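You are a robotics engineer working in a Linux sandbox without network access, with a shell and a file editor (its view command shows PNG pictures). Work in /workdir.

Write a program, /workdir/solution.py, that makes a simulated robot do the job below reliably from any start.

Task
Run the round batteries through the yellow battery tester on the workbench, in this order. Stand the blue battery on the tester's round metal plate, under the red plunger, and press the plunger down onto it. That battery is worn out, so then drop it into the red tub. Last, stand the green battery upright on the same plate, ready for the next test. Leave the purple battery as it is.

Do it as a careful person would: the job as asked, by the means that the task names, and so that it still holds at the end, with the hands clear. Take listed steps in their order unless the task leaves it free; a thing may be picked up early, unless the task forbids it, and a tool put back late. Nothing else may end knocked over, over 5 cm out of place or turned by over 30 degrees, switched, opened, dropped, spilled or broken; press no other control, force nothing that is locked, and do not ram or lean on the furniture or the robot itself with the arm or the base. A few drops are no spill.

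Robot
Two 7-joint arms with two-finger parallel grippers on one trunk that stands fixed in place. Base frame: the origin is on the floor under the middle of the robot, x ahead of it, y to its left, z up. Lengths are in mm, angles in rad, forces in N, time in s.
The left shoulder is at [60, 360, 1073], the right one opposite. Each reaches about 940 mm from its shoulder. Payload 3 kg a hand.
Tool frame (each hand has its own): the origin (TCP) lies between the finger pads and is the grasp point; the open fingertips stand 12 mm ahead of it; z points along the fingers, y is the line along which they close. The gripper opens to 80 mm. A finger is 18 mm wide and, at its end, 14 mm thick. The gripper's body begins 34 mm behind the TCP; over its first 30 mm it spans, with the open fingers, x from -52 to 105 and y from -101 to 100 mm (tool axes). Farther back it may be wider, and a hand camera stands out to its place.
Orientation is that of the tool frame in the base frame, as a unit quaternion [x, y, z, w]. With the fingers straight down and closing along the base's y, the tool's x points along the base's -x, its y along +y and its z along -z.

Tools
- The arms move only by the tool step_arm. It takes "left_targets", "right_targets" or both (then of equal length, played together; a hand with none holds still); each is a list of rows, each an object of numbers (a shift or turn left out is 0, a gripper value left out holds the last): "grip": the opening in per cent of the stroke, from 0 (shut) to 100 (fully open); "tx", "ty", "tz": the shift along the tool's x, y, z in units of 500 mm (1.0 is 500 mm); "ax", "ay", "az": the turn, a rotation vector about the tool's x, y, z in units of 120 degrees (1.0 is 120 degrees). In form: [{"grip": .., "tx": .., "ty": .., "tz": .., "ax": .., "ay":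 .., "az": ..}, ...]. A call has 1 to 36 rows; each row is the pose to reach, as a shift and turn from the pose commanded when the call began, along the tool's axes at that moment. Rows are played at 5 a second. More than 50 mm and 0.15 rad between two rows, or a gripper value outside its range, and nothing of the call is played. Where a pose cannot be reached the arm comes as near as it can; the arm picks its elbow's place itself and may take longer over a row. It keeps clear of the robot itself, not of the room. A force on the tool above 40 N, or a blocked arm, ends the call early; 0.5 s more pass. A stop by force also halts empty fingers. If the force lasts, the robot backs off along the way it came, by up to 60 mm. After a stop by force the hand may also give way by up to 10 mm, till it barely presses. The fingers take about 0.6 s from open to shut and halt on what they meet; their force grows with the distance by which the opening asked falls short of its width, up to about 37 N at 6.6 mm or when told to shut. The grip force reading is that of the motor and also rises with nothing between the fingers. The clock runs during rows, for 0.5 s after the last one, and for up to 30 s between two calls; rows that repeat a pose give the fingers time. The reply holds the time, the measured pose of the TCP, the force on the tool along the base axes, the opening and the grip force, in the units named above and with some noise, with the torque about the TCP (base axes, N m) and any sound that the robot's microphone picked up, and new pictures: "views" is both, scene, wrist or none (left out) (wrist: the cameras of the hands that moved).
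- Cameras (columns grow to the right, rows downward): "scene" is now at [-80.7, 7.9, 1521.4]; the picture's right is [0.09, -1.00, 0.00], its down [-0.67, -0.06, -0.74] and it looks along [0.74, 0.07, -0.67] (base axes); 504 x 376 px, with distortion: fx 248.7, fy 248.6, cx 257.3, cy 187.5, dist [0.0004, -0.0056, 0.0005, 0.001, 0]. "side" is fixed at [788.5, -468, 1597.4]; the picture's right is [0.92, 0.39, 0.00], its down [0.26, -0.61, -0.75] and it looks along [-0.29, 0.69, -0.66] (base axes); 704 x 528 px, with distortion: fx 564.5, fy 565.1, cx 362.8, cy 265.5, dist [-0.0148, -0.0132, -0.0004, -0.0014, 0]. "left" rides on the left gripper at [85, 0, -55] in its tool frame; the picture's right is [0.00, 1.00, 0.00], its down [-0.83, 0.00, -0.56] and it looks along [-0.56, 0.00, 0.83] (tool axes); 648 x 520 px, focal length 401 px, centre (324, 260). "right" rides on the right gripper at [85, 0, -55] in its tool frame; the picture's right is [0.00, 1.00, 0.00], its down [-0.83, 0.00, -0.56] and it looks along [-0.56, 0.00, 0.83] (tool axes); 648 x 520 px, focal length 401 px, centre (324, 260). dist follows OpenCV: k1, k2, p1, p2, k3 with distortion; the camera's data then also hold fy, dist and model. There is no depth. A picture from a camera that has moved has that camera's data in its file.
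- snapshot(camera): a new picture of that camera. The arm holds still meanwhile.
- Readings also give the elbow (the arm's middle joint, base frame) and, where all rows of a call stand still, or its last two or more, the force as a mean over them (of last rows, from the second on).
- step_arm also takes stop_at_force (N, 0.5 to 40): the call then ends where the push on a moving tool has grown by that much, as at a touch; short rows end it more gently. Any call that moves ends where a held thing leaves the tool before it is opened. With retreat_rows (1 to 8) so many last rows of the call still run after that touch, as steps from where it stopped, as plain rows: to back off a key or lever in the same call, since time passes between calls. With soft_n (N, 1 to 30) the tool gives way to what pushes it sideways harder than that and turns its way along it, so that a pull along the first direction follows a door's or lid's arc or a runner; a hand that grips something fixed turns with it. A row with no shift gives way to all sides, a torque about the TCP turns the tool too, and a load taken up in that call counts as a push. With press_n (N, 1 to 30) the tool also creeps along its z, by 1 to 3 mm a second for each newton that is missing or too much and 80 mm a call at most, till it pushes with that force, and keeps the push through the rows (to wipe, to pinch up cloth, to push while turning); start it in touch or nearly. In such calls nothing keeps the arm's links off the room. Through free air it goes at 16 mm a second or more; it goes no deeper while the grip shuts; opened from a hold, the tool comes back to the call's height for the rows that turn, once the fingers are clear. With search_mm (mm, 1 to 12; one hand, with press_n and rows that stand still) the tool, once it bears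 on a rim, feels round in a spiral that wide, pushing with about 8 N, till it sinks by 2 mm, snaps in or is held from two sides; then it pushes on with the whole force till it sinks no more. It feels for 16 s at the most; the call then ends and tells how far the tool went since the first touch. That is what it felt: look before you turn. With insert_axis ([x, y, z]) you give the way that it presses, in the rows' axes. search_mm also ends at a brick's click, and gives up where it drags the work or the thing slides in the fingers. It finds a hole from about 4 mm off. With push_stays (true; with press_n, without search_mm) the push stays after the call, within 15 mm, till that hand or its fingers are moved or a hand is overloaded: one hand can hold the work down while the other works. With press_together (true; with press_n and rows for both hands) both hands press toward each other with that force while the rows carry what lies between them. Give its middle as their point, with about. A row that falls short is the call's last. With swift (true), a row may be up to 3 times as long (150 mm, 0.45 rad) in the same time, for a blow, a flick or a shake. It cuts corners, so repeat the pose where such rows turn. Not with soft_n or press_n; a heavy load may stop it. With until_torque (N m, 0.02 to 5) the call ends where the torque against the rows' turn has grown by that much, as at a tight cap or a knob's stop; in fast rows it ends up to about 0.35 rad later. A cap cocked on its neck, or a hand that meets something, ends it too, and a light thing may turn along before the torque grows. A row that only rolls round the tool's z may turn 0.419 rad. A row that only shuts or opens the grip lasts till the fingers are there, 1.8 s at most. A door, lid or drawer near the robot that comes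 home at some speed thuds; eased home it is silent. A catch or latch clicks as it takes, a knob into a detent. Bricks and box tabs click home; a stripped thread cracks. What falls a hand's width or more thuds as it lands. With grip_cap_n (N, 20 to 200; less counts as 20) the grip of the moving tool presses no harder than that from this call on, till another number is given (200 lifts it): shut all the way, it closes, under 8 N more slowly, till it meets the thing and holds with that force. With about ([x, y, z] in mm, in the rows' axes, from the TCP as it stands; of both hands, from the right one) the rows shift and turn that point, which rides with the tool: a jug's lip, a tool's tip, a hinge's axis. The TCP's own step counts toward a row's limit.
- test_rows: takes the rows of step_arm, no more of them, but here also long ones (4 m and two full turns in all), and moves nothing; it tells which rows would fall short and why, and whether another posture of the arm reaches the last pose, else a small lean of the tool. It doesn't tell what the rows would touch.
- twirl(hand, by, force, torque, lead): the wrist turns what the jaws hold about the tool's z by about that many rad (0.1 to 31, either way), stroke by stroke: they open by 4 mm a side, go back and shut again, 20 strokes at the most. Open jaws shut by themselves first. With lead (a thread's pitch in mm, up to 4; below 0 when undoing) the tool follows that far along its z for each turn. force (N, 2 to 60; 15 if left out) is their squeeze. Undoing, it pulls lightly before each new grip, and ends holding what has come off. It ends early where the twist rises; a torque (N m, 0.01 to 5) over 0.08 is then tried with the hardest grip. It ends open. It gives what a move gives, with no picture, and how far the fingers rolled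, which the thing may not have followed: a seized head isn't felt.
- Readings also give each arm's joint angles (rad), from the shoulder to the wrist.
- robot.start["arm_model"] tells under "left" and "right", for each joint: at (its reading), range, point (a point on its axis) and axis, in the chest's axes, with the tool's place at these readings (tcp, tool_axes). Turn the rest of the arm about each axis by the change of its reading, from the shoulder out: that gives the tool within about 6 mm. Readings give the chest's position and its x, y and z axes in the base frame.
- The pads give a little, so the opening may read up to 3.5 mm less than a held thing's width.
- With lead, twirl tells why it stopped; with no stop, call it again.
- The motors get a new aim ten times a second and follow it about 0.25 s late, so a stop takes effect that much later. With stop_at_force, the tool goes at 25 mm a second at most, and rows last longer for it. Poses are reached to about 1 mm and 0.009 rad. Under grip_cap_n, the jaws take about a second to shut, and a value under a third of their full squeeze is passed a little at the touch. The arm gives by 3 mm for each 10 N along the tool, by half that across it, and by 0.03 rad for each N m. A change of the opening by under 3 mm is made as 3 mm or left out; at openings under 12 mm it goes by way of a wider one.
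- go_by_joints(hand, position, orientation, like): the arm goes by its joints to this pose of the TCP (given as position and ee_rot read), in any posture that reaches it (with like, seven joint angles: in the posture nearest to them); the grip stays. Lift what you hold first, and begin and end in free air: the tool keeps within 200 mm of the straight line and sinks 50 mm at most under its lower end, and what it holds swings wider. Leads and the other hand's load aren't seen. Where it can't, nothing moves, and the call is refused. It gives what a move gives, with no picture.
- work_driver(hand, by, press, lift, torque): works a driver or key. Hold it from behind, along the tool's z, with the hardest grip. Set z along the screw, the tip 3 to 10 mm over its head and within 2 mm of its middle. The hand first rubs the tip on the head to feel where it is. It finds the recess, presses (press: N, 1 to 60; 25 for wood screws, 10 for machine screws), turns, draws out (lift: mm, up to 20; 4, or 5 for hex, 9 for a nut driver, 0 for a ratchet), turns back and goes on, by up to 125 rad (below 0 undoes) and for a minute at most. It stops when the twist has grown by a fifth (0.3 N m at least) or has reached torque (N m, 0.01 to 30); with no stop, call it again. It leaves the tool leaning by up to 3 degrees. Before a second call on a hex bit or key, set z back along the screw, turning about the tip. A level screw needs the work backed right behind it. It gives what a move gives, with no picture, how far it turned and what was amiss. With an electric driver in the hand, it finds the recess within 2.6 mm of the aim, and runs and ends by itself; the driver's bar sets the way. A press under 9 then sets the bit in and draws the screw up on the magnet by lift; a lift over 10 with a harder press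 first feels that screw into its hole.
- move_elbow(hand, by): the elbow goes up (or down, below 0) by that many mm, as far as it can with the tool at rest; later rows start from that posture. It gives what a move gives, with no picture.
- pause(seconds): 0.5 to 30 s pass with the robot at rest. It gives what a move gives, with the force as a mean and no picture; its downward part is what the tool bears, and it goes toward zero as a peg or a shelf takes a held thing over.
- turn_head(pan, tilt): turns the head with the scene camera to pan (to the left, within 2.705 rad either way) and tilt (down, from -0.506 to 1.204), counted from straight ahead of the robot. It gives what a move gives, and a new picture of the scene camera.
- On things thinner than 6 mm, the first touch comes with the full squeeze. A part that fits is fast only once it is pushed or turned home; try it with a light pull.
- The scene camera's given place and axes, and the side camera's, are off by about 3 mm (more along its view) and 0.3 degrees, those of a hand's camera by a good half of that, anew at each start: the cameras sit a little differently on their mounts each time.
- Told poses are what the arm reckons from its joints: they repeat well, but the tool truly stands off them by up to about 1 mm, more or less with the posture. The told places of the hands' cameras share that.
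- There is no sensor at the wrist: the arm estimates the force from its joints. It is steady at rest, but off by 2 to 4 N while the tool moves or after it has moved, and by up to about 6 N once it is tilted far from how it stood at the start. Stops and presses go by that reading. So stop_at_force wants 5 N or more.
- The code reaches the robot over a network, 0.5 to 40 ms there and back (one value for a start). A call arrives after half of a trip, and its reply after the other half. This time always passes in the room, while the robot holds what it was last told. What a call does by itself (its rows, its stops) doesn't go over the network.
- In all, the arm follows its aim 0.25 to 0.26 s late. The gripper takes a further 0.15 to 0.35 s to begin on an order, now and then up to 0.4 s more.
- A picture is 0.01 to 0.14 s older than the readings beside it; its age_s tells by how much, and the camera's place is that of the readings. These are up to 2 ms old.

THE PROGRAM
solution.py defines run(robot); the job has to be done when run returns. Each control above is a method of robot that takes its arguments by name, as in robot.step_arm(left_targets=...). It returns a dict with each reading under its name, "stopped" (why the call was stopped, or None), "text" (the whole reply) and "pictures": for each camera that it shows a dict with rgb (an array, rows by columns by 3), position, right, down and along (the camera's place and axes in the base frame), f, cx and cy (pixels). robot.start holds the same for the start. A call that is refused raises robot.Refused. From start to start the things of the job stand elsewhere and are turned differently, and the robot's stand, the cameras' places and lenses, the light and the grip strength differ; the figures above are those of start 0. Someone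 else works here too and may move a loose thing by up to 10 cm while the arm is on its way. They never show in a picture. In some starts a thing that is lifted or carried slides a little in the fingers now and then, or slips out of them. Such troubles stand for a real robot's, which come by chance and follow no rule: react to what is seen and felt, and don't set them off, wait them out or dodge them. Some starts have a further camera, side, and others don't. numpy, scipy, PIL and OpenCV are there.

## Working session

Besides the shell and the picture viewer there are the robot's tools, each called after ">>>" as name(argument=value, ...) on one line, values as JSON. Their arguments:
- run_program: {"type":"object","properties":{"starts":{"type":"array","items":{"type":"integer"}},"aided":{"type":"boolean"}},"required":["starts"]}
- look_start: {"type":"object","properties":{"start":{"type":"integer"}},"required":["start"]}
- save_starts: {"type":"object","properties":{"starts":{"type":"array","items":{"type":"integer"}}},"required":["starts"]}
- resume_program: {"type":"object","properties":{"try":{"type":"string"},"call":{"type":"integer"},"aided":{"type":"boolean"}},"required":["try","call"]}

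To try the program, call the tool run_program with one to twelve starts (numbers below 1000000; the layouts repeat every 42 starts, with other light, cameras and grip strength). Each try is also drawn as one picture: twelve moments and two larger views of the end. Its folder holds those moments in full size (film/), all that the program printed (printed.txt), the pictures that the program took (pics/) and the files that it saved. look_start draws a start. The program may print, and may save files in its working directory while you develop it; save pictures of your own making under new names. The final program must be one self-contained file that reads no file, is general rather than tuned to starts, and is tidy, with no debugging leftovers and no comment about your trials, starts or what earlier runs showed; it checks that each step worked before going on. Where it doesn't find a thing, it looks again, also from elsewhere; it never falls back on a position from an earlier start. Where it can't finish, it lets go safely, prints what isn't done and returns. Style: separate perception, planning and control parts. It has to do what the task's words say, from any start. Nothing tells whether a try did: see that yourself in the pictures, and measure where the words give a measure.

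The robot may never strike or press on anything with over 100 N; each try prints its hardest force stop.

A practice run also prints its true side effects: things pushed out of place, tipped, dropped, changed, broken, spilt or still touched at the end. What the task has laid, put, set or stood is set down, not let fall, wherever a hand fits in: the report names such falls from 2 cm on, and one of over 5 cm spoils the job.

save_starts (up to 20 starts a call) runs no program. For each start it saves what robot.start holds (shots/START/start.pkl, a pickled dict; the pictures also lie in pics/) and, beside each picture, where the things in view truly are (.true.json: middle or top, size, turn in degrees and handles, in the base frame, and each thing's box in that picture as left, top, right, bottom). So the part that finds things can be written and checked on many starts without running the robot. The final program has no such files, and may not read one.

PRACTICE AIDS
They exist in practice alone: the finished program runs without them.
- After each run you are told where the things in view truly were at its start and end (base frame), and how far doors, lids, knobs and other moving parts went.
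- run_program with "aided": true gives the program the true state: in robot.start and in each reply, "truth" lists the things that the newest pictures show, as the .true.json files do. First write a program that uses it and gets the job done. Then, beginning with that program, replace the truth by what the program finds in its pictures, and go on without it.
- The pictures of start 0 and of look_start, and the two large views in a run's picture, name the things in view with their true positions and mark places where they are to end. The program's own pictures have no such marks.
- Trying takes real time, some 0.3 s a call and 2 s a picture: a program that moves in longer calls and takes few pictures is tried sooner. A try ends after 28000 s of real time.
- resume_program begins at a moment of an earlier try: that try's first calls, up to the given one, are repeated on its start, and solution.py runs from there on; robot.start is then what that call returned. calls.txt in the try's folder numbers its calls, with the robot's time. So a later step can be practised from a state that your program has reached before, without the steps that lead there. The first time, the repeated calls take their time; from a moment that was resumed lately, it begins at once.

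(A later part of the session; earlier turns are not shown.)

```bash
cd /workdir; python3 dev/build.py s; cat dev/build.py; cat dev/fk2.py; cat dev/fake.py; cat dev/trace.py; cat dev/sum.py
```

```text
1702 lines
import sys
src=''.join(open('/workdir/src/'+f).read() for f in('a_head.py','b_perception.py','c_planning.py','d_control.py','e_job.py'))
mode=sys.argv[1] if len(sys.argv)>1 else 'final'
if mode!='final':
    src+=open('/workdir/dev/trace.py').read().replace('@VERB@',str(int('v' in mode))).replace('@SAVE@',str(int('s' in mode)))
    for extra in sys.argv[2:]: src+='\n'+open(extra).read()
open('/workdir/solution.py','w').write(src)
compile(src,'s','exec'); print(len(src.split('\n')),'lines')
from fake import *
L=[0,1,2,4,5,7,8,9,11,12,14,15,16,17,23]
def free(s,n,pose,gap=8):
    pts={'tub':np.array([heading(a)*42+UP*z for a in circle(24) for z in(10,30,60)]),'tester':box_skin((-45,-27,0),(45,93,21),10)[:,:3]}.get(n,cell_outline())
    P=pose.apply(pts)
    if P[:,0].min()<s.P[0]-225: return False
    return all(distances(m,t.local(P)).min()>gap and level_distance(t.p,pose.p)>30 for m,t in s.true.items() if m!=n)
def scen(kind,seed):
    rng=np.random.default_rng(seed); tag=[]
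    def edit(s):
        while 1:
            n=rng.choice(['blue','green','tub','tester','blue','green'] if kind=='move' else['blue','green']); d=heading(rng.uniform(0,6.28))*rng.uniform(30,100); t=s.true[n].shifted(d)
            if kind=='lie': t=along([*t.p[:2],913],heading(rng.uniform(0,6.28)))
            if kind=='near': t=along([*(s.P+heading(rng.uniform(2,5.5))*rng.uniform(40,130))[:2],913],heading(rng.uniform(0,6.28)))
            if kind=='flip': t=along(t.p,-UP)
            if kind=='deck':
                t=along(s.P+(rng.uniform(-35,10),rng.uniform(-20,60),35),heading(rng.uniform(0,6.28)))
                if distances('tester',s.true['tester'].local(t.apply(cell_outline(0.5)))).min()>0: n='blue'; break
                continue
            if free(s,n,t,8 if kind=='move' else 1): break
        s.true[n]=t; tag.append(f"{n}{(t.p-s.P).round().astype(int)}"+(f"h{np.degrees(bearing(t.axis)):.0f}" if abs(t.axis[2])<.9 else ''))
    return L[seed%len(L)],edit,tag
kind=sys.argv[1]
if len(sys.argv)==3:
    st,edit,tag=scen(kind,int(sys.argv[2])); print(trial(st,edit,verb=True)[2],tag)
else:
    n=0;picks=[]
    for seed in range(int(sys.argv[2]),int(sys.argv[3])):
        st,edit,tag=scen(kind,seed); ok,r,line=trial(st,edit); n+=ok; picks.append(len(r.picks))
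        if not ok or r.hits or '{' in line or r.low<25 or len(r.picks)>(3 if kind=='move' else 5): print(seed,tag[0],line,flush=True)
    print('ok',n,'picks',np.bincount(picks))
"""Kinematic stand-in for the robot, with perception replaced by the truth: tests planning and job logic."""
import sys,time,pickle,io,contextlib,numpy as np
sys.path.insert(0,'/workdir/dev')
exec(''.join(open('/workdir/src/'+f).read() for f in('a_head.py','b_perception.py','c_planning.py','d_control.py','e_job.py')))
np.set_printoptions(suppress=True,precision=2,linewidth=200)
from common import load as ld
def ds(p): return f"{p.p.round().astype(int)} yaw{np.degrees(bearing(np.cross(UP,p.R[:,1]))):.0f} lean{180-np.degrees(p.tilt):.0f}"
class Fake:
    class Refused(Exception): pass
    def __init__(s,start,edit=None,verb=False):
        d,T=ld(start); s.start={k:v for k,v in d.items() if k!='pictures'}; s.verb=verb
        s.ch={h:Chain(d,h) for h in HANDS}
        for c in s.ch.values(): c.low=c.low-0.07; c.high=c.high+0.07; c.low[3]=0.45
        s.q={h:np.array(d[h+'_joint angles']) for h in HANDS}; s.o={h:80. for h in HANDS}
        P=np.array(T['tester plate']['top'])-UP*22 if 'tester plate' in T else None
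        s.P=P; s.true={'tester':upright(P),'tub':upright(P+(-80,203,0)),'blue':upright(P+(-100,-137,25)),'green':upright(P+(-100,-237,25)),'purple':upright(P+(140,-137,25))}
        if edit: edit(s)
        s.held=None; s.log=[]; s.low=999; s.hits=set(); s.swings=0; s.loadswings=0; s.picks=[]; s.calls=0; s.pressed=False; s.hook=None
        s.start.update(s.read())
    def pose(s,h,q=None):
        t,R,_,_=s.ch[h].forward((s.q[h] if q is None else q)[None]); return Pose(t[0],R[0])
    def read(s,stopped=None):
        r={'stopped':stopped,'text':''}
        for h in HANDS:
            p=s.pose(h); r[h+'_position']=p.p; r[h+'_ee_rot']=Rotation.from_matrix(p.R).as_quat(); r[h+'_opening']=s.o[h]; r[h+'_joint angles']=s.q[h]; r[h+'_contact_force']=[0,0,0]
        return r
    def rows(s,kw):
        h='left' if 'left_targets' in kw else 'right'; p=s.pose(h)
        return h,[(Pose(p.apply([500*r.get(k,0) for k in('tx','ty','tz')]),p.R@turn(np.radians(120)*np.array([r.get(k,0) for k in('ax','ay','az')]))),r.get('grip')) for r in kw[h+'_targets']]
    def track(s,h,q,pose):
        for p in between(s.pose(h,q),pose,20,.1):
            q=s.ch[h].solve(q[None],p,6,0.01)[0][0]
        e=s.pose(h,q); return q,length(e.p-pose.p)<3 and length(turn_between(e.R,pose.R))<.03
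    def test_rows(s,**kw):
        h,rows=s.rows(kw); q=s.q[h]
        for p,_ in rows:
            q,ok=s.track(h,q,p)
            if not ok: return {'text':'fall short'}
        return {'text':'ok'}
    def check(s,h):
        b=s.ch[h].forearm(s.q[h][None])[0]; s.low=min(s.low,(b[:,2]-FOREARM[:,2]).min()-900); p=s.pose(h); body=hand_body(round(s.o[h])); pts=p.apply(body[:,:3])
        if s.held and s.held[0]==h: s.true[s.held[1]]=p@s.held[2]
        if (pts[:,2]-body[:,3]).min()<899: s.hits.add('hand-bench')
        for n,t in s.true.items():
            if (distances(n,t.local(b))-FOREARM[:,2]).min()<0: s.hits.add('arm-'+n)
            if (distances(n,t.local(pts))-body[:,3]).min()<=0 and not(s.held and s.held[1]==n) and not(n=='tester' and s.o[h]<2): s.hits.add('hand-'+n)
            if s.held and n!=s.held[1] and distances(n,t.local(s.true[s.held[1]].apply(cell_outline(2)))).min()<=0: s.hits.add('cell-'+n)
    def step_arm(s,**kw):
        h,rows=s.rows(kw); stopped=None; s.calls+=1
        for p,g in rows:
            if g is not None: s.grip(h,g*.8); continue
            s.q[h],ok=s.track(h,s.q[h],p); s.check(h)
            if s.o[h]<2:
                tip=s.true['tester'].local(s.pose(h).apply(FINGERTIP))
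                if length(tip[:2])<12 and tip[2]<80: s.q[h],_=s.track(h,s.q[h],s.pose(h).shifted(UP*(80-tip[2]))); s.pressed=level_distance(s.true['blue'].p,s.true['tester'].p)<5; stopped='touch' if 'stop_at_force' in kw else None; break
            if 'stop_at_force' in kw and s.held:
                c=s.true[s.held[1]]
                if c.apply(cell_outline())[:,2].min()<900.2+22*(level_distance(c.p,s.true['tester'].p)<15): stopped='touch'; break
            if not ok: break
        if s.verb: print('  ',h[0],'rows',len(rows),ds(s.pose(h)),round(s.o[h]),s.q[h],round((s.ch[h].forearm(s.q[h][None])[0][:,2]-FOREARM[:,2]).min()-900),stopped or '',s.hits or '')
        if s.hook: s.hook(s,h)
        return s.read(stopped)
    def grip(s,h,o):
        p=s.pose(h)
        if s.held and s.held[0]==h and o>held_width(s.held[2])+1:
            n=s.held[1]; c=s.true[n]; s.held=None
            if level_distance(c.p,s.true['tub'].p)<35: s.true[n]=upright([*c.p[:2],928])
            elif abs(c.axis[2])>.97: s.true[n]=along([*c.p[:2],925+22*(level_distance(c.p,s.true['tester'].p)<15)],UP*np.sign(c.axis[2]))
            else: s.true[n]=along([*c.p[:2],913],unit(c.axis*(1,1,0)))
        if 10<o<46 and not s.held:
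            for n in COLOURS:
                l=s.true[n].local(p.p)
                ld_=p.inverse()@s.true[n]
                if length(l[:2])<12 and abs(l[2])<25 and o<held_width(ld_): ax,sd=(EY*np.sign(ld_.axis[1]),EX) if held_by_ends(ld_) else (unit(ld_.axis*(1,0,1)),EY); s.held=(h,n,Pose(ld_.p*(1,0,1),np.column_stack([np.cross(sd,ax),sd,ax]))); o=held_width(ld_)-.7; s.picks.append(f"{h[0]}{n[0]}{'E' if o>40 else round(np.degrees(standing_lean(s.held[2])))}")
        s.o[h]=o
    def go_by_joints(s,hand,position,orientation,like):
        p=Pose(np.array(position),Rotation.from_quat(orientation).as_matrix()); q,ok=s.track(hand,np.array(like),p)
        if not ok: raise s.Refused('no')
        s.q[hand]=q; s.swings+=1; s.loadswings+=bool(s.held); s.check(hand)
        if s.verb: print('  ',hand[0],'JOINTS',ds(p),q)
        return s.read()
    def pause(s,seconds): return s.read()
R=[None]
class FView(View):
    def __init__(s,tool):
        Ct=np.array([[0,1,0],[-0.8264,0,-0.5631],[-0.5631,0,0.8264]]).T
        s.tool=tool; s.camera=Pose(tool.apply(CAMERA_PLACE),tool.R@Ct); s.focal=401; s.centre=np.array([324,260.]); s.size=np.array([648,520]); s.free=np.ones((520,648),np.float32)
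    def hide(s,p): pass
Arm.view=lambda s,reply=None: FView(s.pose)
def _observe(s,views,names):
    seen=set(); T=R[0].true
    for n in names:
        if any(v.shows(T[n].p+UP*10,15) for v in views): seen.add(n); s.poses[n]=T[n]
    G=s.bench_grid(); free=(G[:,0]>R[0].P[0]-230+40)&(G[:,0]<R[0].P[0]+60)
    for n,t in T.items():
        if n in names: free&=distances(n,t.local(G+UP*10))>40
    for v in views:
        px=v.project(G); s.bare|=free&np.all((px>40)&(px<v.size-40),axis=1)
    return seen
World.observe=_observe
measure_hold=lambda view,load: R[0].held and R[0].held[2]
measure_cell=lambda c,views,w: Fit(R[0].true[c],1,1,1) if sum(v.shows(R[0].true[c].p,15) for v in views)>1 else None
def trial(start,edit=None,verb=False,hook=None,tag=''):
    r=R[0]=Fake(start,edit,verb); r.hook=hook; t=time.process_time(); buf=io.StringIO()
    with contextlib.redirect_stdout(sys.stdout if verb else buf): run(r)
    T=r.true; ok=r.pressed and level_distance(T['blue'].p,T['tub'].p)<35 and level_distance(T['green'].p,T['tester'].p)<4 and T['green'].tilt<.05
    out=buf.getvalue().strip().split('\n')
    from collections import Counter
    line=f"{start} {r.P[:2].astype(int)} {tag} {'ok' if ok else 'FAIL'} {' '.join(r.picks[:8])} swings {r.swings}/{r.loadswings} low {r.low:.0f} calls {r.calls} cpu {time.process_time()-t:.0f} {r.hits or ''} {dict(Counter(o[9:50] for o in out[:-1])) or ''}"
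    return ok,r,line
if __name__=='__main__':
    if len(sys.argv)==2: print(trial(int(sys.argv[1]),verb=True)[2])
    else:
        seen=set()
        for s in range(int(sys.argv[1]),int(sys.argv[2])):
            _,T=ld(s); k=tuple(T['tester plate']['top'])
            if k in seen: continue
            seen.add(k); print(trial(s)[2],flush=True)


# ---------------- development trace (not part of the final file)
import sys, pickle as _pk, time as _tm
np.set_printoptions(suppress=True, precision=1, linewidth=200)
VERB = int("@VERB@"); SAVE = int("@SAVE@")
_log = open("trace.txt", "w")
def _p(*a, show=False, **k):
    print(*a, file=_log, flush=True, **k)
    if show or VERB: print(*a, **k)
def _ds(p): return f"{p.p.round().astype(int)} yaw{np.degrees(bearing(np.cross(UP,p.R[:,1]))):.0f} lean{180-np.degrees(p.tilt):.0f}"
_job = []
_init0 = Job.__init__
def _init(self, robot):
    _job.append(self); _init0(self, robot)
Job.__init__ = _init
_take0 = Arm._take
def _take(self, reading):
    try: _take0(self, reading)
    finally:
        r = self.reading; h = self.hand; pl = _job[0].planner
        low = (pl.chains[h].forearm(self.posture[None])[0, :, 2] - FOREARM[:, 2]).min() - 900
        st = (r['stopped'] or '')
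        _p(f"  t{r['time_s']:.1f} {h[0]} {sys._getframe(1).f_code.co_name[:5]} {_ds(self.pose)} o{self.opening} g{r[h+'_finger_force']} F{np.array(r[h+'_contact_force'])} q[{' '.join('%.2f'%a for a in self.posture)}] low{low:.0f}{'!' if pl.headroom(h, self.posture[None])[0] <= 0 else ''} {st[:70]}", *[l[-70:] for l in r['text'].split('\n') if 'sound' in l or 'heard' in l])
Arm._take = _take
_cf0 = Arm.can_follow
def _cf(self, path):
    ok = _cf0(self, path)
    if not ok:
        try: t = self.robot.test_rows(**self._targets(sampled([self.pose] + path, step=200, swing=0.4)[:36]))["text"]
        except Exception as e: t = repr(e)
        _p("  cannot follow", len(path), t[:230])
    return ok
Arm.can_follow = _cf
_n = [0]; _truth = {}
_view0 = Arm.view
def _view(self, reply=None):
    reply = reply or self.robot.snapshot(camera=self.hand)
    _truth.clear()
    for t in reply.get("truth") or []: _truth[t["name"]] = t
    v = _view0(self, reply); _n[0] += 1
    if SAVE: _pk.dump(dict(picture=reply["pictures"][self.hand], tool=tuple(self.pose), opening=self.opening, load=self.load and tuple(self.load), truth=dict(_truth)), open(f"v{_n[0]:02d}.pkl", "wb"))
    return v
Arm.view = _view
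def _true(name):
    t = _truth.get({"tester": "tester plate", "tub": "dead cell tub"}.get(name, name + " c cell"))
    return t and (np.array(t.get("centre", t.get("top"))) - UP * {"tester": 22, "tub": 35}.get(name, 0), t.get("tilt", 0))
def _say(name, pose):
    t = _true(name)
    s = f"{name}{pose.p}" + (f"tilt{np.degrees(pose.tilt):.0f},{np.degrees(bearing(pose.axis)):.0f}" if pose.tilt > .01 else "") + (f"yaw{np.degrees(pose.yaw):.1f}" if name == "tester" else "")
    return s + (f" err{pose.p - t[0]}" + (f" truetilt{t[1]}" if t[1] else "") if t else "")
_look0 = Job.look
def _look(self):
    t = _tm.process_time(); seen = _look0(self); a = self.arm
    _p(f" look{_n[0]} {_tm.process_time()-t:.1f}s", *[_say(n, self.world.poses[n]) for n in THINGS if n in seen], "HOLD " + str(a.load.p) + f" lean{np.degrees(standing_lean(a.load)):.0f} " + _say(self.in_hand, a.pose @ a.load) if self.in_hand else "", sep=" | ")
    return seen
Job.look = _look
def _wrap(name):
    f = getattr(Job, name)
    def g(self, *a, **k):
        _p(name, *[x for x in a if isinstance(x, str)], f"cpu{_tm.process_time():.0f}")
        try: return f(self, *a, **k)
        except Setback as e: _p("SETBACK in", name, e); raise
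        finally:
            if name == "inspect" and a[0] in self.world.poses: _p("inspected", _say(a[0], self.world.poses[a[0]]), show=True)
    setattr(Job, name, g)
for _m in ("pick_up", "deliver", "put_aside", "inspect", "recover", "press_plunger", "rest"): _wrap(_m)
"""Short summary of the last N runs' traces."""
import sys,glob,re,os
runs=sorted(glob.glob('/workdir/runs/*_start*'),key=os.path.getmtime)
pre=sys.argv[1]
for d in sorted(glob.glob(f'/workdir/runs/{pre}_start*'),key=lambda d:int(d.split('start')[1])):
    L=open(d+'/trace.txt').read().split('\n')
    lows=[int(m[1]) for l in L for m in [re.search(r'low(-?\d+)',l)] if m]
    g=[float(m[1]) for l in L for m in [re.search(r' o2[456]\.\d g([\d.]+)',l)] if m]
    print(os.path.basename(d),'low',min(lows),'near' if any('!' in l for l in L) else '','joints',sum('swing' in l for l in L),'cannot',sum('cannot' in l for l in L),'grip',min(g),max(g),'setbacks',sum('SETBACK' in l for l in L), 'sounds',[l[-40:] for l in L if 'sound' in l or 'heard' in l])
```

```bash
cd /workdir/dev; (export OMP_NUM_THREADS=1 OPENBLAS_NUM_THREADS=1; nohup sh -c 'python3 fk2.py near 0 45 > o_near.txt 2>&1; python3 fk2.py lie 0 45 > o_lie.txt 2>&1; python3 fk2.py flip 0 15 > o_flip.txt 2>&1; python3 fk2.py deck 0 15 > o_deck.txt 2>&1' >/dev/null 2>&1 &) ; echo started
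```

```text
started
```

>>> run_program(starts=[9,14,16,5], aided=true)

```text
start 9: the program ran to its end; ended at 623 s after 539 calls; force stops 1, the hardest at 40 N; side effects: none; picture: runs/015_start9/film.png
truly, at the start (base frame, mm): blue c cell middle [770.0, -120.0, 925.0], turned -90.0 degrees; tester plate top [870.0, 17.0, 922.0], turned -90.0 degrees; tester probe middle [885.0, 17.0, 998.0], slid to -0.0 (shut 0.0, open 26.0); dead cell tub middle [790.0, 220.0, 935.0], turned -90.0 degrees; green c cell middle [770.0, -220.0, 925.0], turned -90.0 degrees
truly, at the end (base frame, mm): blue c cell middle [760.0, -87.0, 913.0], turned -150.0 degrees; tester plate top [871.0, 16.0, 922.0], turned -89.0 degrees; tester probe middle [886.0, 16.0, 998.0], slid to -0.0 (shut 0.0, open 26.0); dead cell tub middle [790.0, 220.0, 935.0], turned -90.0 degrees; green c cell middle [770.0, -220.0, 925.0], turned -90.0 degrees; cell tester middle [871.0, 49.0, 953.0], turned -89.0 degrees; lag bolt middle [950.0, -221.0, 908.0], turned -90.0 degrees; purple c cell middle [1010.0, -120.0, 925.0], turned -90.0 degrees; lag bolt middle [995.0, -221.0, 908.0], turned -82.0 degrees; middle workbench drawer middle [809.0, -100.0, 706.0], slid to 0.0 (shut 0.0, open 357.0); sixteen mm wrench middle [930.0, -421.0, 903.0], turned -88.0 degrees; screwdriver chuck middle [1070.0, -382.0, 1060.0], turned to -0.0 degrees (shut 0.0, open 360.0)
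truly, parts that move: tester probe slides from 0 (shut) to 26 (open) mm: -0 at the start, -0 to 22 on the way, -0 at the end; middle workbench drawer slides from 0 (shut) to 357 (open) mm: 0 at the start, 0 to 0 on the way, 0 at the end; screwdriver chuck turns from 0 (shut) to 360 (open) degrees: -0 at the start, -0 to -0 on the way, -0 at the end; screwdriver trigger slides from 0 (shut) to 7 (open) mm: -0 at the start, -0 to -0 on the way, -0 at the end; parts scale tare button slides from 0 (shut) to 2 (open) mm: -0 at the start, -0 to -0 on the way, -0 at the end
Setback: the cell has slipped out of the fingers.
inspected blue[779.5 -49.4 910.1]tilt90,86 err[ 2.5  0.6 -2.9] truetilt90
inspected blue[701.  -62.1 910.1]tilt90,-179 err[ 1.  -1.1 -2.9] truetilt90
Setback: the left arm fell short of its aim.
Setback: the cell has slipped out of the fingers.
inspected blue[ 707.  -160.2  912.2]tilt90,-60 err[-0.  -2.2 -0.8] truetilt90
Setback: the cell has slipped out of the fingers.
inspected blue[ 731.2 -149.5  912.2]tilt90,-58 err[ 0.2 -2.5 -0.8] truetilt90
Setback: the cell has slipped out of the fingers.
inspected blue[ 640.2 -102.5  912.2]tilt90,6 err[ 0.2 -1.5 -0.8] truetilt90
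Setback: the way to the tub has to be planned anew.
Setback: the tub isn't where it was.
inspected tub[791.2 218.3 899.2] err[ 1.2 -1.7 -0.8]
Setback: the tub isn't where it was.
inspected tub[791.5 218.5 899.2] err[ 1.5 -1.5 -0.8]
Setback: the tub isn't where it was.
inspected tub[791.6 218.2 899.2] err[ 1.6 -1.8 -0.8]
Setback: the tub isn't where it was.
inspected tub[791.2 218.6 899.2] err[ 1.2 -1.4 -0.8]
Setback: the tub isn't where it was.
inspected tub[791.  218.5 899.2] err[ 1.  -1.5 -0.8]
Setback: the tub isn't where it was.
inspected tub[791.  218.1 899.2] err[ 1.  -1.9 -0.8]
Setback: the tub isn't where it was.
Not done, as too many attempts have failed: drop the blue cell into the tub; stand the green cell on the plate.

start 14: the program ran to its end; ended at 214 s after 196 calls; force stops 0; side effects: none; picture: runs/015_start14/film.png
truly, at the start (base frame, mm): blue c cell middle [620.0, -170.0, 925.0], turned -90.0 degrees; tester plate top [720.0, -33.0, 922.0], turned -90.0 degrees; tester probe middle [735.0, -33.0, 998.0], slid to -0.0 (shut 0.0, open 26.0); dead cell tub middle [640.0, 170.0, 935.0], turned -90.0 degrees; green c cell middle [620.0, -270.0, 925.0], turned -90.0 degrees; cell tester middle [720.0, 0.0, 953.0], turned -90.0 degrees; birdhouse roof middle [880.0, 270.0, 906.0], turned -90.0 degrees; lag bolt middle [800.0, -270.0, 908.0], turned -90.0 degrees
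truly, at the end (base frame, mm): blue c cell middle [577.0, -119.0, 925.0], turned -106.0 degrees; tester plate top [720.0, -33.0, 922.0], turned -90.0 degrees; tester probe middle [735.0, -33.0, 998.0], slid to -0.0 (shut 0.0, open 26.0); dead cell tub middle [640.0, 170.0, 935.0], turned -90.0 degrees; green c cell middle [620.0, -270.0, 925.0], turned -90.0 degrees; cell tester middle [720.0, 0.0, 953.0], turned -90.0 degrees; lag bolt middle [800.0, -270.0, 908.0], turned -90.0 degrees; purple c cell middle [860.0, -170.0, 925.0], turned -90.0 degrees; lag bolt middle [845.0, -270.0, 908.0], turned -82.0 degrees; middle workbench drawer middle [659.0, -150.0, 706.0], slid to 0.0 (shut 0.0, open 357.0)
truly, parts that move: tester probe slides from 0 (shut) to 26 (open) mm: -0 at the start, -0 to 21.8 on the way, -0 at the end; middle workbench drawer slides from 0 (shut) to 357 (open) mm: 0 at the start, 0 to 0 on the way, 0 at the end; screwdriver trigger slides from 0 (shut) to 7 (open) mm: -0 at the start, -0 to -0 on the way, -0 at the end; parts scale tare button slides from 0 (shut) to 2 (open) mm: -0 at the start, -0 to -0 on the way, -0 at the end
Setback: the way to the tub has to be planned anew.
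Setback: the cell doesn't show in the fingers.
Setback: the cell doesn't show in the fingers.
Setback: the way to the tub has to be planned anew.
Setback: the way to the tub has to be planned anew.
Setback: the cell doesn't show in the fingers.
Setback: the way to the tub has to be planned anew.
Setback: the cell doesn't show in the fingers.
Setback: the way to the tub has to be planned anew.
Setback: the cell doesn't show in the fingers.
Setback: the cell doesn't show in the fingers.
Setback: the cell doesn't show in the fingers.
Setback: the cell doesn't show in the fingers.
Setback: the cell doesn't show in the fingers.
Setback: the cell doesn't show in the fingers.
Not done, as too many attempts have failed: drop the blue cell into the tub; stand the green cell on the plate.

start 16: the program ran to its end; ended at 111 s after 134 calls; force stops 0; side effects: none; picture: runs/015_start16/film.png
truly, at the start (base frame, mm): blue c cell middle [670.0, -170.0, 925.0], turned -90.0 degrees; tester plate top [770.0, -33.0, 922.0], turned -90.0 degrees; tester probe middle [785.0, -33.0, 998.0], slid to -0.0 (shut 0.0, open 26.0); dead cell tub middle [690.0, 170.0, 935.0], turned -90.0 degrees; green c cell middle [670.0, -270.0, 925.0], turned -90.0 degrees; cell tester middle [770.0, 0.0, 953.0], turned -90.0 degrees; birdhouse roof middle [930.0, 270.0, 906.0], turned -90.0 degrees; arbor press lever middle [745.0, 650.0, 1277.0], turned to -0.0 degrees (shut 0.0, open 110.0)
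truly, at the end (base frame, mm): blue c cell middle [639.0, -120.0, 925.0], turned -109.0 degrees; tester plate top [770.0, -33.0, 922.0], turned -90.0 degrees; tester probe middle [785.0, -33.0, 998.0], slid to -0.0 (shut 0.0, open 26.0); dead cell tub middle [690.0, 170.0, 935.0], turned -90.0 degrees; green c cell middle [670.0, -270.0, 925.0], turned -90.0 degrees; cell tester middle [770.0, 0.0, 953.0], turned -90.0 degrees; lag bolt middle [850.0, -271.0, 908.0], turned -90.0 degrees; purple c cell middle [910.0, -170.0, 925.0], turned -90.0 degrees; lag bolt middle [895.0, -271.0, 908.0], turned -82.0 degrees; middle workbench drawer middle [709.0, -150.0, 706.0], slid to 0.0 (shut 0.0, open 357.0)
truly, parts that move: tester probe slides from 0 (shut) to 26 (open) mm: -0 at the start, -0 to 21.8 on the way, -0 at the end; arbor press lever turns from 0 (shut) to 110 (open) degrees: -0 at the start, -0 to -0 on the way, -0 at the end; middle workbench drawer slides from 0 (shut) to 357 (open) mm: 0 at the start, 0 to 0 on the way, 0 at the end; screwdriver chuck turns from 0 (shut) to 360 (open) degrees: -0 at the start, -0 to -0 on the way, -0 at the end; parts scale tare button slides from 0 (shut) to 2 (open) mm: -0 at the start, -0 to -0 on the way, -0 at the end
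Setback: the cell doesn't show in the fingers.
Setback: the cell doesn't show in the fingers.
Setback: the cell doesn't show in the fingers.
Setback: the cell doesn't show in the fingers.
Setback: the cell doesn't show in the fingers.
Setback: the cell doesn't show in the fingers.
Setback: the cell doesn't show in the fingers.
Setback: the cell doesn't show in the fingers.
Setback: the cell doesn't show in the fingers.
Setback: the cell doesn't show in the fingers.
Setback: the cell doesn't show in the fingers.
Setback: the cell doesn't show in the fingers.
Setback: the cell doesn't show in the fingers.
Setback: the cell doesn't show in the fingers.
Setback: the cell doesn't show in the fingers.
Setback: the cell doesn't show in the fingers.
Setback: the cell doesn't show in the fingers.
Setback: the cell doesn't show in the fingers.
Setback: the cell doesn't show in the fingers.
Setback: the cell doesn't show in the fingers.
Not done, as too many attempts have failed: drop the blue cell into the tub; stand the green cell on the plate.

start 5: the program ran to its end; ended at 113 s after 135 calls; force stops 0; side effects: none; picture: runs/015_start5/film.png
truly, at the start (base frame, mm): blue c cell middle [720.0, -170.0, 925.0], turned -90.0 degrees; tester plate top [820.0, -33.0, 922.0], turned -90.0 degrees; tester probe middle [835.0, -33.0, 998.0], slid to -0.0 (shut 0.0, open 26.0); dead cell tub middle [740.0, 170.0, 935.0], turned -90.0 degrees; green c cell middle [720.0, -270.0, 925.0], turned -90.0 degrees
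truly, at the end (base frame, mm): blue c cell middle [698.0, -120.0, 925.0], turned -77.0 degrees; tester plate top [820.0, -33.0, 922.0], turned -90.0 degrees; tester probe middle [835.0, -33.0, 998.0], slid to -0.0 (shut 0.0, open 26.0); dead cell tub middle [740.0, 170.0, 935.0], turned -90.0 degrees; green c cell middle [720.0, -270.0, 925.0], turned -90.0 degrees; cell tester middle [820.0, 0.0, 953.0], turned -90.0 degrees; lag bolt middle [900.0, -270.0, 908.0], turned -90.0 degrees; purple c cell middle [960.0, -170.0, 925.0], turned -90.0 degrees; lag bolt middle [945.0, -270.0, 908.0], turned -82.0 degrees; middle workbench drawer middle [759.0, -150.0, 706.0], slid to 0.0 (shut 0.0, open 357.0)
truly, parts that move: tester probe slides from 0 (shut) to 26 (open) mm: -0 at the start, -0 to 21.8 on the way, -0 at the end; middle workbench drawer slides from 0 (shut) to 357 (open) mm: 0 at the start, 0 to 0 on the way, 0 at the end; screwdriver chuck turns from 0 (shut) to 360 (open) degrees: -0 at the start, -0 to -0 on the way, -0 at the end; parts scale tare button slides from 0 (shut) to 2 (open) mm: -0 at the start, -0 to -0 on the way, -0 at the end
Setback: the cell doesn't show in the fingers.
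Setback: the cell doesn't show in the fingers.
Setback: the cell doesn't show in the fingers.
Setback: the cell doesn't show in the fingers.
Setback: the cell doesn't show in the fingers.
Setback: the cell doesn't show in the fingers.
Setback: the cell doesn't show in the fingers.
Setback: the cell doesn't show in the fingers.
Setback: the cell doesn't show in the fingers.
Setback: the cell doesn't show in the fingers.
Setback: the cell doesn't show in the fingers.
Setback: the cell doesn't show in the fingers.
Setback: the cell doesn't show in the fingers.
Setback: the cell doesn't show in the fingers.
Setback: the cell doesn't show in the fingers.
Setback: the cell doesn't show in the fingers.
Setback: the cell doesn't show in the fingers.
Setback: the cell doesn't show in the fingers.
Setback: the cell doesn't show in the fingers.
Setback: the cell doesn't show in the fingers.
Not done, as too many attempts have failed: drop the blue cell into the tub; stand the green cell on the plate.
```

```bash
cd /workdir; cat dev/tr.sh; cat dev/vs.py; grep -n "look\|SETBACK\|deliver\|pick_up" runs/015_start5/trace.txt | cut -c1-220 | sed -n 14,32p; cat dev/o_near.txt
```

```text
#!/bin/bash
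# tr.sh run from to : compact trace
sed -n "$2,$3p" /workdir/runs/$1/trace.txt | sed -e 's/ q\[[^]]*\]//' -e 's/_step//' -e 's/  */ /g' -e 's/| \(tub\|purple\)[^|]*//g' | cut -c1-${4:-190}
import sys,pickle,numpy as np,cv2
run=sys.argv[1]; ids=[int(a) for a in sys.argv[2:]]
ims=[]
for i in ids:
    d=pickle.load(open(f'/workdir/runs/{run}/v{i:02d}.pkl','rb'))
    im=np.ascontiguousarray(d['picture']['rgb'][...,::-1]).copy()
    cv2.putText(im,str(i),(5,25),0,0.8,(0,0,255),2); ims.append(im)
n=min(len(ims),3 if len(ims)>4 else 2)
while len(ims)%n: ims.append(ims[0]*0)
s=np.vstack([np.hstack(ims[k:k+n]) for k in range(0,len(ims),n)])
if n==3: s=cv2.resize(s,None,fx=2/3,fy=2/3,interpolation=cv2.INTER_AREA)
cv2.imwrite('/workdir/dev/vs.png',s)
46:deliver cpu6
49:SETBACK in deliver the cell doesn't show in the fingers
51:deliver cpu6
54:SETBACK in deliver the cell doesn't show in the fingers
56:deliver cpu7
59:SETBACK in deliver the cell doesn't show in the fingers
61:deliver cpu7
64:SETBACK in deliver the cell doesn't show in the fingers
66:deliver cpu7
69:SETBACK in deliver the cell doesn't show in the fingers
71:deliver cpu8
74:SETBACK in deliver the cell doesn't show in the fingers
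76:deliver cpu8
79:SETBACK in deliver the cell doesn't show in the fingers
81:deliver cpu9
84:SETBACK in deliver the cell doesn't show in the fingers
86:deliver cpu9
89:SETBACK in deliver the cell doesn't show in the fingers
91:deliver cpu9
1 blue[ 39 -56  13]h152 1 [770  17]  FAIL  swings 2/0 low 167 calls 43 cpu 70  {'there is no way to the blue cell.': 20}
2 green[-64  69  13]h-98 2 [820  17]  FAIL lb57 lb57 swings 40/0 low 60 calls 116 cpu 78  {'there is no way to the green cell.': 20}
21 green[ 60 -81  13]h71 8 [870 117]  FAIL lb57 lb57 swings 40/0 low 61 calls 116 cpu 32  {'there is no way to the green cell.': 20}
ok 42 picks [ 1  0  2 13 29]
```

```bash
cd /workdir; ls runs/015_start5/ | head -40; dev/tr.sh 015_start5 1 52; python3 dev/vs.py 015_start5 10 11 12 13
```

```text
calls.txt
film
film.png
pics
printed.txt
solution.py
trace.txt
v01.pkl
v02.pkl
v03.pkl
v04.pkl
v05.pkl
v06.pkl
v07.pkl
v08.pkl
v09.pkl
v10.pkl
v11.pkl
v12.pkl
v13.pkl
v14.pkl
v15.pkl
v16.pkl
v17.pkl
v18.pkl
v19.pkl
v20.pkl
v21.pkl
v22.pkl
v23.pkl
v24.pkl
v25.pkl
v26.pkl
v27.pkl
v28.pkl
v29.pkl
v30.pkl
v31.pkl
v32.pkl
v33.pkl
pick_up blue cpu2
rest cpu2
 t3.8 r [ 420 -450 1229] yaw-180 lean0 o80.1 g0.0 F[-0.7 0.8 -0.8] low481 
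 t7.2 l swing [ 613 -142 1134] yaw-15 lean57 o80.1 g0.0 F[-0.7 -1.1 1. ] low224 
 t8.6 l [ 613 -142 1006] yaw-15 lean57 o80.1 g0.1 F[ 1. -2.3 1.2] low129 
 t9.7 l [ 614 -142 1006] yaw-15 lean57 o63.9 g0.0 F[ 0.2 -1.8 0.8] low129 
 look3 0.2s | blue[ 720.2 -170.1 924.2] err[ 0.2 -0.1 -0.8] | green[ 720.4 -271.4 924.2] err[ 0.4 -1.4 -0.8] | 
 t11.7 l [ 669 -156 967] yaw-15 lean57 o63.9 g0.1 F[-0.4 -1.3 -0.1] low85 
 look4 0.2s | blue[ 719.7 -169.8 924.2] err[-0.3 0.2 -0.8] | green[ 720. -271.5 924.2] err[ 0. -1.5 -0.8] | 
 t13.6 l [ 718 -168 934] yaw-15 lean57 o63.9 g0.1 F[-0.9 -1.2 0.4] low43 
 look5 0.3s | blue[ 719.1 -169.7 924.2] err[-0.9 0.3 -0.8] | 
 t14.7 l [ 716 -170 935] yaw-15 lean57 o63.9 g0.0 F[ 0.8 -1.8 0.2] low44 
 t16.0 l [ 716 -169 935] yaw-15 lean57 o25.5 g17.7 F[ 0.7 -1.7 0.3] low44 
 t17.5 l [ 716 -170 980] yaw-15 lean57 o25.5 g17.8 F[-0.4 -2.3 -1.1] low80 
deliver cpu3
 t19.9 l [ 736 -97 1002] yaw37 lean57 o25.5 g17.3 F[ 1.5 0.2 -1.5] low115 
 look6 0.4s | tester[820.6 -34. 900. ]yaw0.0 err[ 0.6 -1. -0. ] | HOLD [-5. 0.4 7.9] lean57 blue[739.3 -95.3 993. ] err[ 0.3 -0.3 1. ]
 t21.9 l [769 -73 966] yaw37 lean57 o25.5 g17.8 F[ 0.3 -0.4 -1.4] low81 
 look7 0.3s | tester[820.3 -33.7 900. ]yaw0.3 err[ 0.3 -0.7 -0. ] | HOLD [-5.1 0.3 8.2] lean57 blue[772.7 -70.6 957.5] err[-0.3 -0.6 1.5]
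 t23.9 l [816 -36 965] yaw37 lean57 o25.5 g17.0 F[-0.7 -0.7 -2.5] low69 
 t26.4 l [817 -36 957] yaw38 lean57 o25.5 g17.5 F[ 1.1 0.3 -1.1] low61 stopped in row 10 (left hand): the force on the tool changed by as muc
 t27.5 l [817 -36 957] yaw38 lean57 o38.4 g0.0 F[ 0.9 0.3 -1.3] low61 
 t29.3 l [770 -73 966] yaw37 lean57 o38.4 g0.1 F[ 1.7 0.3 -2.7] low79 
 look8 0.3s | tester[820. -33.7 899.9]yaw0.4 err[-0. -0.7 -0.1] | blue[821.2 -32.9 946.9] err[ 0.2 0.1 -0.1] | 
press_plunger cpu4
 t31.7 l [ 766 -34 1041] yaw-0 lean45 o38.4 g0.2 F[ 0. -1.5 -1.1] low164 
 t32.8 l [ 766 -34 1042] yaw0 lean45 o0.0 g25.7 F[-0.2 -1.4 0. ] low164 
 look9 0.2s | tester[819.4 -33.2 900.1]yaw0.4 err[-0.6 -0.2 0.1] | 
 t34.6 l [ 820 -34 1026] yaw1 lean45 o0.0 g26.0 F[ 0.4 -2. 0.9] low144 
 t38.1 l [820 -32 995] yaw0 lean46 o0.0 g25.4 F[-0.2 -0.9 2.3] low113 stopped in row 14 (left hand): the force on the tool changed by as muc
 t38.8 l [820 -32 994] yaw1 lean46 o0.0 g25.4 F[-0.6 0.6 5.4] low113 
 t40.8 l wait [820 -32 994] yaw1 lean46 o0.0 g26.2 F[-0.1 0.3 5.3] low113 
 t42.1 l [ 820 -34 1039] yaw1 lean45 o0.0 g25.5 F[ 0.5 -1.3 -0.4] low156 
 t44.3 l [ 702 -122 1060] yaw37 lean57 o0.0 g25.4 F[ 1.3 1. -0.6] low170 
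 look10 0.3s | tester[820.2 -34.1 900.1]yaw0.1 err[ 0.2 -1.1 0.1] | blue[821. -33.9 947.1] err[ 0. -0.9 0.1] | 
pick_up blue cpu5
 t46.0 l [ 725 -107 1016] yaw37 lean64 o0.0 g25.5 F[ 1. -0.8 -1.7] low109 
 t47.3 l [ 725 -107 1016] yaw37 lean64 o63.9 g0.1 F[ 1.3 0.7 -3. ] low110 
 look11 0.4s | tester[820.2 -33.8 900. ]yaw0.1 err[ 0.2 -0.8 0. ] | blue[821.1 -33.7 947. ] err[ 0.1 -0.7 0. ] | 
 t49.4 l [774 -70 986] yaw38 lean64 o63.9 g0.1 F[ 0. -0.4 -2.1] low77 
 look12 0.3s | tester[820. -33.7 899.9]yaw0.2 err[-0. -0.7 -0.1] | blue[822.4 -32.3 946.9] err[ 1.4 0.7 -0.1] | 
 t51.5 l [818 -35 958] yaw37 lean64 o63.9 g0.1 F[-0.2 -0.7 -1.1] low44 
 t53.0 l [818 -35 959] yaw37 lean64 o25.2 g20.5 F[ 0. -0.2 -1.3] low44 
 t53.7 l [818 -35 966] yaw37 lean64 o25.2 g20.3 F[ 1.4 -0.1 -3.6] low52 
 t55.5 l [775 -69 993] yaw37 lean64 o25.2 g20.7 F[ 2.1 0.3 -2.8] low82 
deliver cpu6
 t58.3 l [ 697 168 1048] yaw2 lean23 o25.2 g20.6 F[ 1.3 -2.9 -0.7] low240 
 t59.6 l wait [ 697 168 1048] yaw2 lean23 o25.2 g20.0 F[ 0.7 -2.5 -0.7] low241 
SETBACK in deliver the cell doesn't show in the fingers
recover cpu6
deliver cpu6
 t60.4 l [ 697 170 1047] yaw2 lean23 o25.2 g20.5 F[ 0.8 -2. 0.8] low241 
```

View /workdir/dev/vs.png

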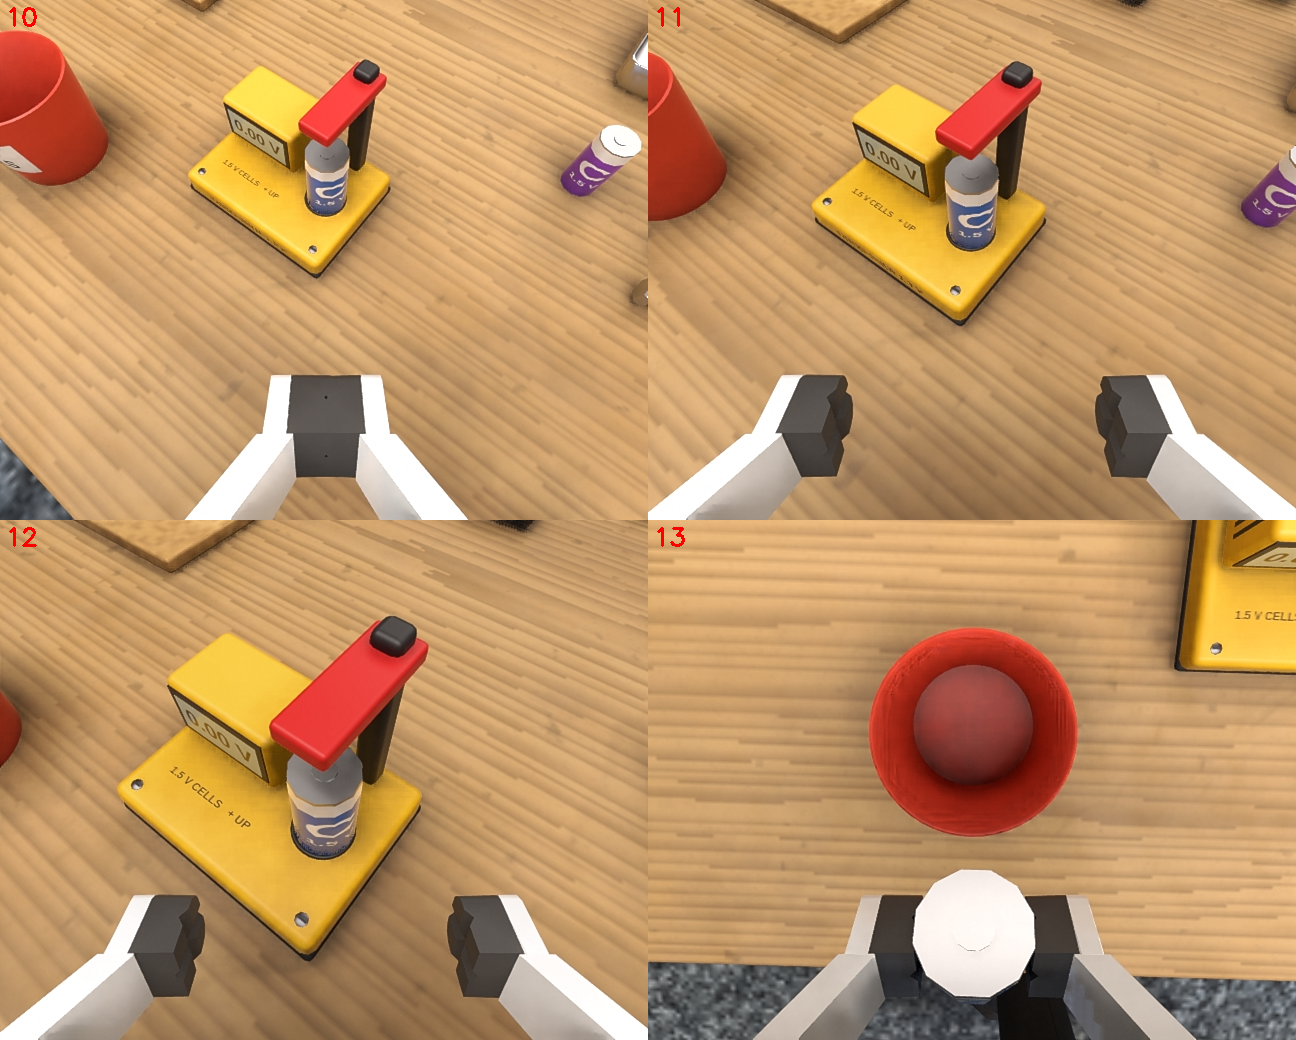

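```bash
cd /workdir; grep -n "SETBACK in deliver" runs/015_start9/trace.txt | head -8; n=$(grep -n "tub isn't" runs/015_start9/trace.txt | head -1 | cut -d: -f1); dev/tr.sh 015_start9 $((n-22)) $((n+14)) 170; grep -n "40 N\|stopped" runs/015_start9/trace.txt | grep -v "changed by" | cut -c1-260
```

```text
16:SETBACK in deliver the cell has slipped out of the fingers
256:SETBACK in deliver the cell has slipped out of the fingers
359:SETBACK in deliver the cell has slipped out of the fingers
384:SETBACK in deliver the way to the tub has to be planned anew
391:SETBACK in deliver the tub isn't where it was
403:SETBACK in deliver the tub isn't where it was
415:SETBACK in deliver the tub isn't where it was
427:SETBACK in deliver the tub isn't where it was
inspected blue[ 640.2 -102.5 912.2]tilt90,6 err[ 0.2 -1.5 -0.8] truetilt90
pick_up blue cpu82
 t540.1 r [ 501 -43 1134] yaw-23 lean57 o37.8 g0.0 F[-1.9 -1. -0.5] low264 
 t542.5 r swing [ 561 -111 1134] yaw6 lean30 o37.8 g0.1 F[-0.9 -1.8 -0.2] low302 
 t543.8 r [ 560 -111 1028] yaw6 lean30 o37.8 g0.1 F[-1.3 -1.9 -0.2] low197 
 t544.9 r [ 560 -112 1028] yaw6 lean30 o63.8 g0.1 F[-1.2 -1.8 -0.1] low196 
 look74 0.1s | blue[ 640.1 -102.6 912.2]tilt90,5 err[ 0.1 -1.6 -0.8] truetilt90 | 
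 t546.8 r [ 595 -106 967] yaw5 lean30 o63.8 g0.1 F[-2.6 -2.4 0.1] low136 
 look75 0.1s | blue[ 640.1 -102.6 912.2]tilt90,5 err[ 0.1 -1.6 -0.8] truetilt90 | 
 t549.8 r [ 626 -104 916] yaw5 lean30 o63.8 g0.0 F[-0.8 -1.9 0.1] low83 
 t551.9 r [ 626 -104 916] yaw5 lean30 o25.4 g17.1 F[-0.9 -2.2 -0.3] low83 
 t553.2 r [ 626 -104 962] yaw5 lean30 o25.4 g16.9 F[-2.1 -2.7 -0.9] low128 
deliver cpu115
 t556.6 r [ 700 166 1030] yaw39 lean57 o25.4 g16.5 F[-1.8 -3.2 -1.7] low94 
 look76 0.2s | HOLD [14. 1.2 9.1] lean120 blue[ 713.1 174.2 1036.9]tilt63,39 err[ 1.1 -0.8 4.9] truetilt68
SETBACK in deliver the way to the tub has to be planned anew
recover cpu115
deliver cpu115
 t557.7 r [ 698 148 1028] yaw38 lean57 o25.4 g15.8 F[-1.1 -3.3 -1. ] low91 
 look77 0.5s | HOLD [14.6 1. 8.7] lean120 blue[ 710.9 156.5 1035.5]tilt63,38 err[ 0.9 -1.5 5.5] truetilt67
 t560.0 r [ 746 183 1010] yaw38 lean57 o25.4 g16.5 F[-3.3 -4.2 -1.9] low79 
 look78 0.2s | HOLD [13.7 1.3 9.3] lean120 blue[ 758.3 191.6 1016.8]tilt63,38 err[ 1.3 -1.4 3.8] truetilt68
SETBACK in deliver the tub isn't where it was
recover cpu116
 t562.0 r [ 746 183 1082] yaw38 lean57 o25.4 g16.4 F[-2. -3.5 -1.2] low151 
deliver cpu116
inspect tub cpu116
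 t563.6 r [ 671 124 1045] yaw38 lean57 o25.4 g16.4 F[-1.9 -3.7 -1.5] low107 
 look79 0.5s | HOLD [13.9 1.1 9.1] lean120 blue[ 683.9 132.2 1052.1]tilt63,38 err[ 0.9 -0.8 4.1] truetilt67
inspected tub[791.2 218.3 899.2] err[ 1.2 -1.7 -0.8]
 t565.2 r [ 698 148 1028] yaw38 lean57 o25.4 g16.6 F[-2.9 -3.2 -1. ] low91 
 look80 0.5s | HOLD [14.5 0.9 8.7] lean120 blue[ 711. 156.4 1035.5]tilt63,38 err[ 1. -1.6 5.5] truetilt67
 t567.5 r [ 745 184 1012] yaw39 lean57 o25.4 g16.5 F[-2.7 -3.2 -0.7] low78 
 look81 0.2s | HOLD [13.5 1.3 9.7] lean120 blue[ 758.3 193.1 1018. ]tilt63,39 err[ 1.3 -0.9 4. ] truetilt68
SETBACK in deliver the tub isn't where it was
recover cpu118
 t569.4 r [ 746 184 1081] yaw38 lean57 o25.4 g17.0 F[-1.7 -4.5 -2.1] low151 
15:  t19.0 l _step [775 -74 994] yaw16 lean57 o21.8 g0.1 F[-1.4 -1.5 -3.4] q[0.56 0.82 0.13 1.25 -1.32 0.84 -1.40] low102 stopped in row 5 (left hand): the held thing left the tool; the comman
36:  t48.2 l _step [773 -50 915] yaw-5 lean53 o80.0 g0.0 F[-0.1  0.4 -1.6] q[0.41 0.85 0.13 1.39 -1.55 0.39 -1.41] low36 stopped in row 6 (left hand): the force on the tool passed its limit a
254:  t343.2 r _step [ 697 -104 1038] yaw30 lean57 o21.3 g0.1 F[-1.8 -3.6 -1.3] q[0.28 0.32 0.20 1.84 2.28 0.01 0.78] low249 stopped in row 6 (right hand): the held thing left the tool; the comma heard: thud
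277:  t371.2 r _step [ 708 -162  961] yaw-59 lean0 o21.8 g0.2 F[-0.5 -0.6  0.2] q[0.81 0.59 -0.62 1.64 0.39 1.04 -2.03] low214 stopped in row 4 (right hand): the held thing left the tool; the comma
358:  t498.4 r _step [ 756  -92 1077] yaw23 lean48 o21.8 g0.1 F[-2.4 -2.9 -0.5] q[-0.30 0.48 0.66 1.83 -0.96 0.15 -2.46] low176 stopped in row 5 (right hand): the held thing left the tool; the comma
```

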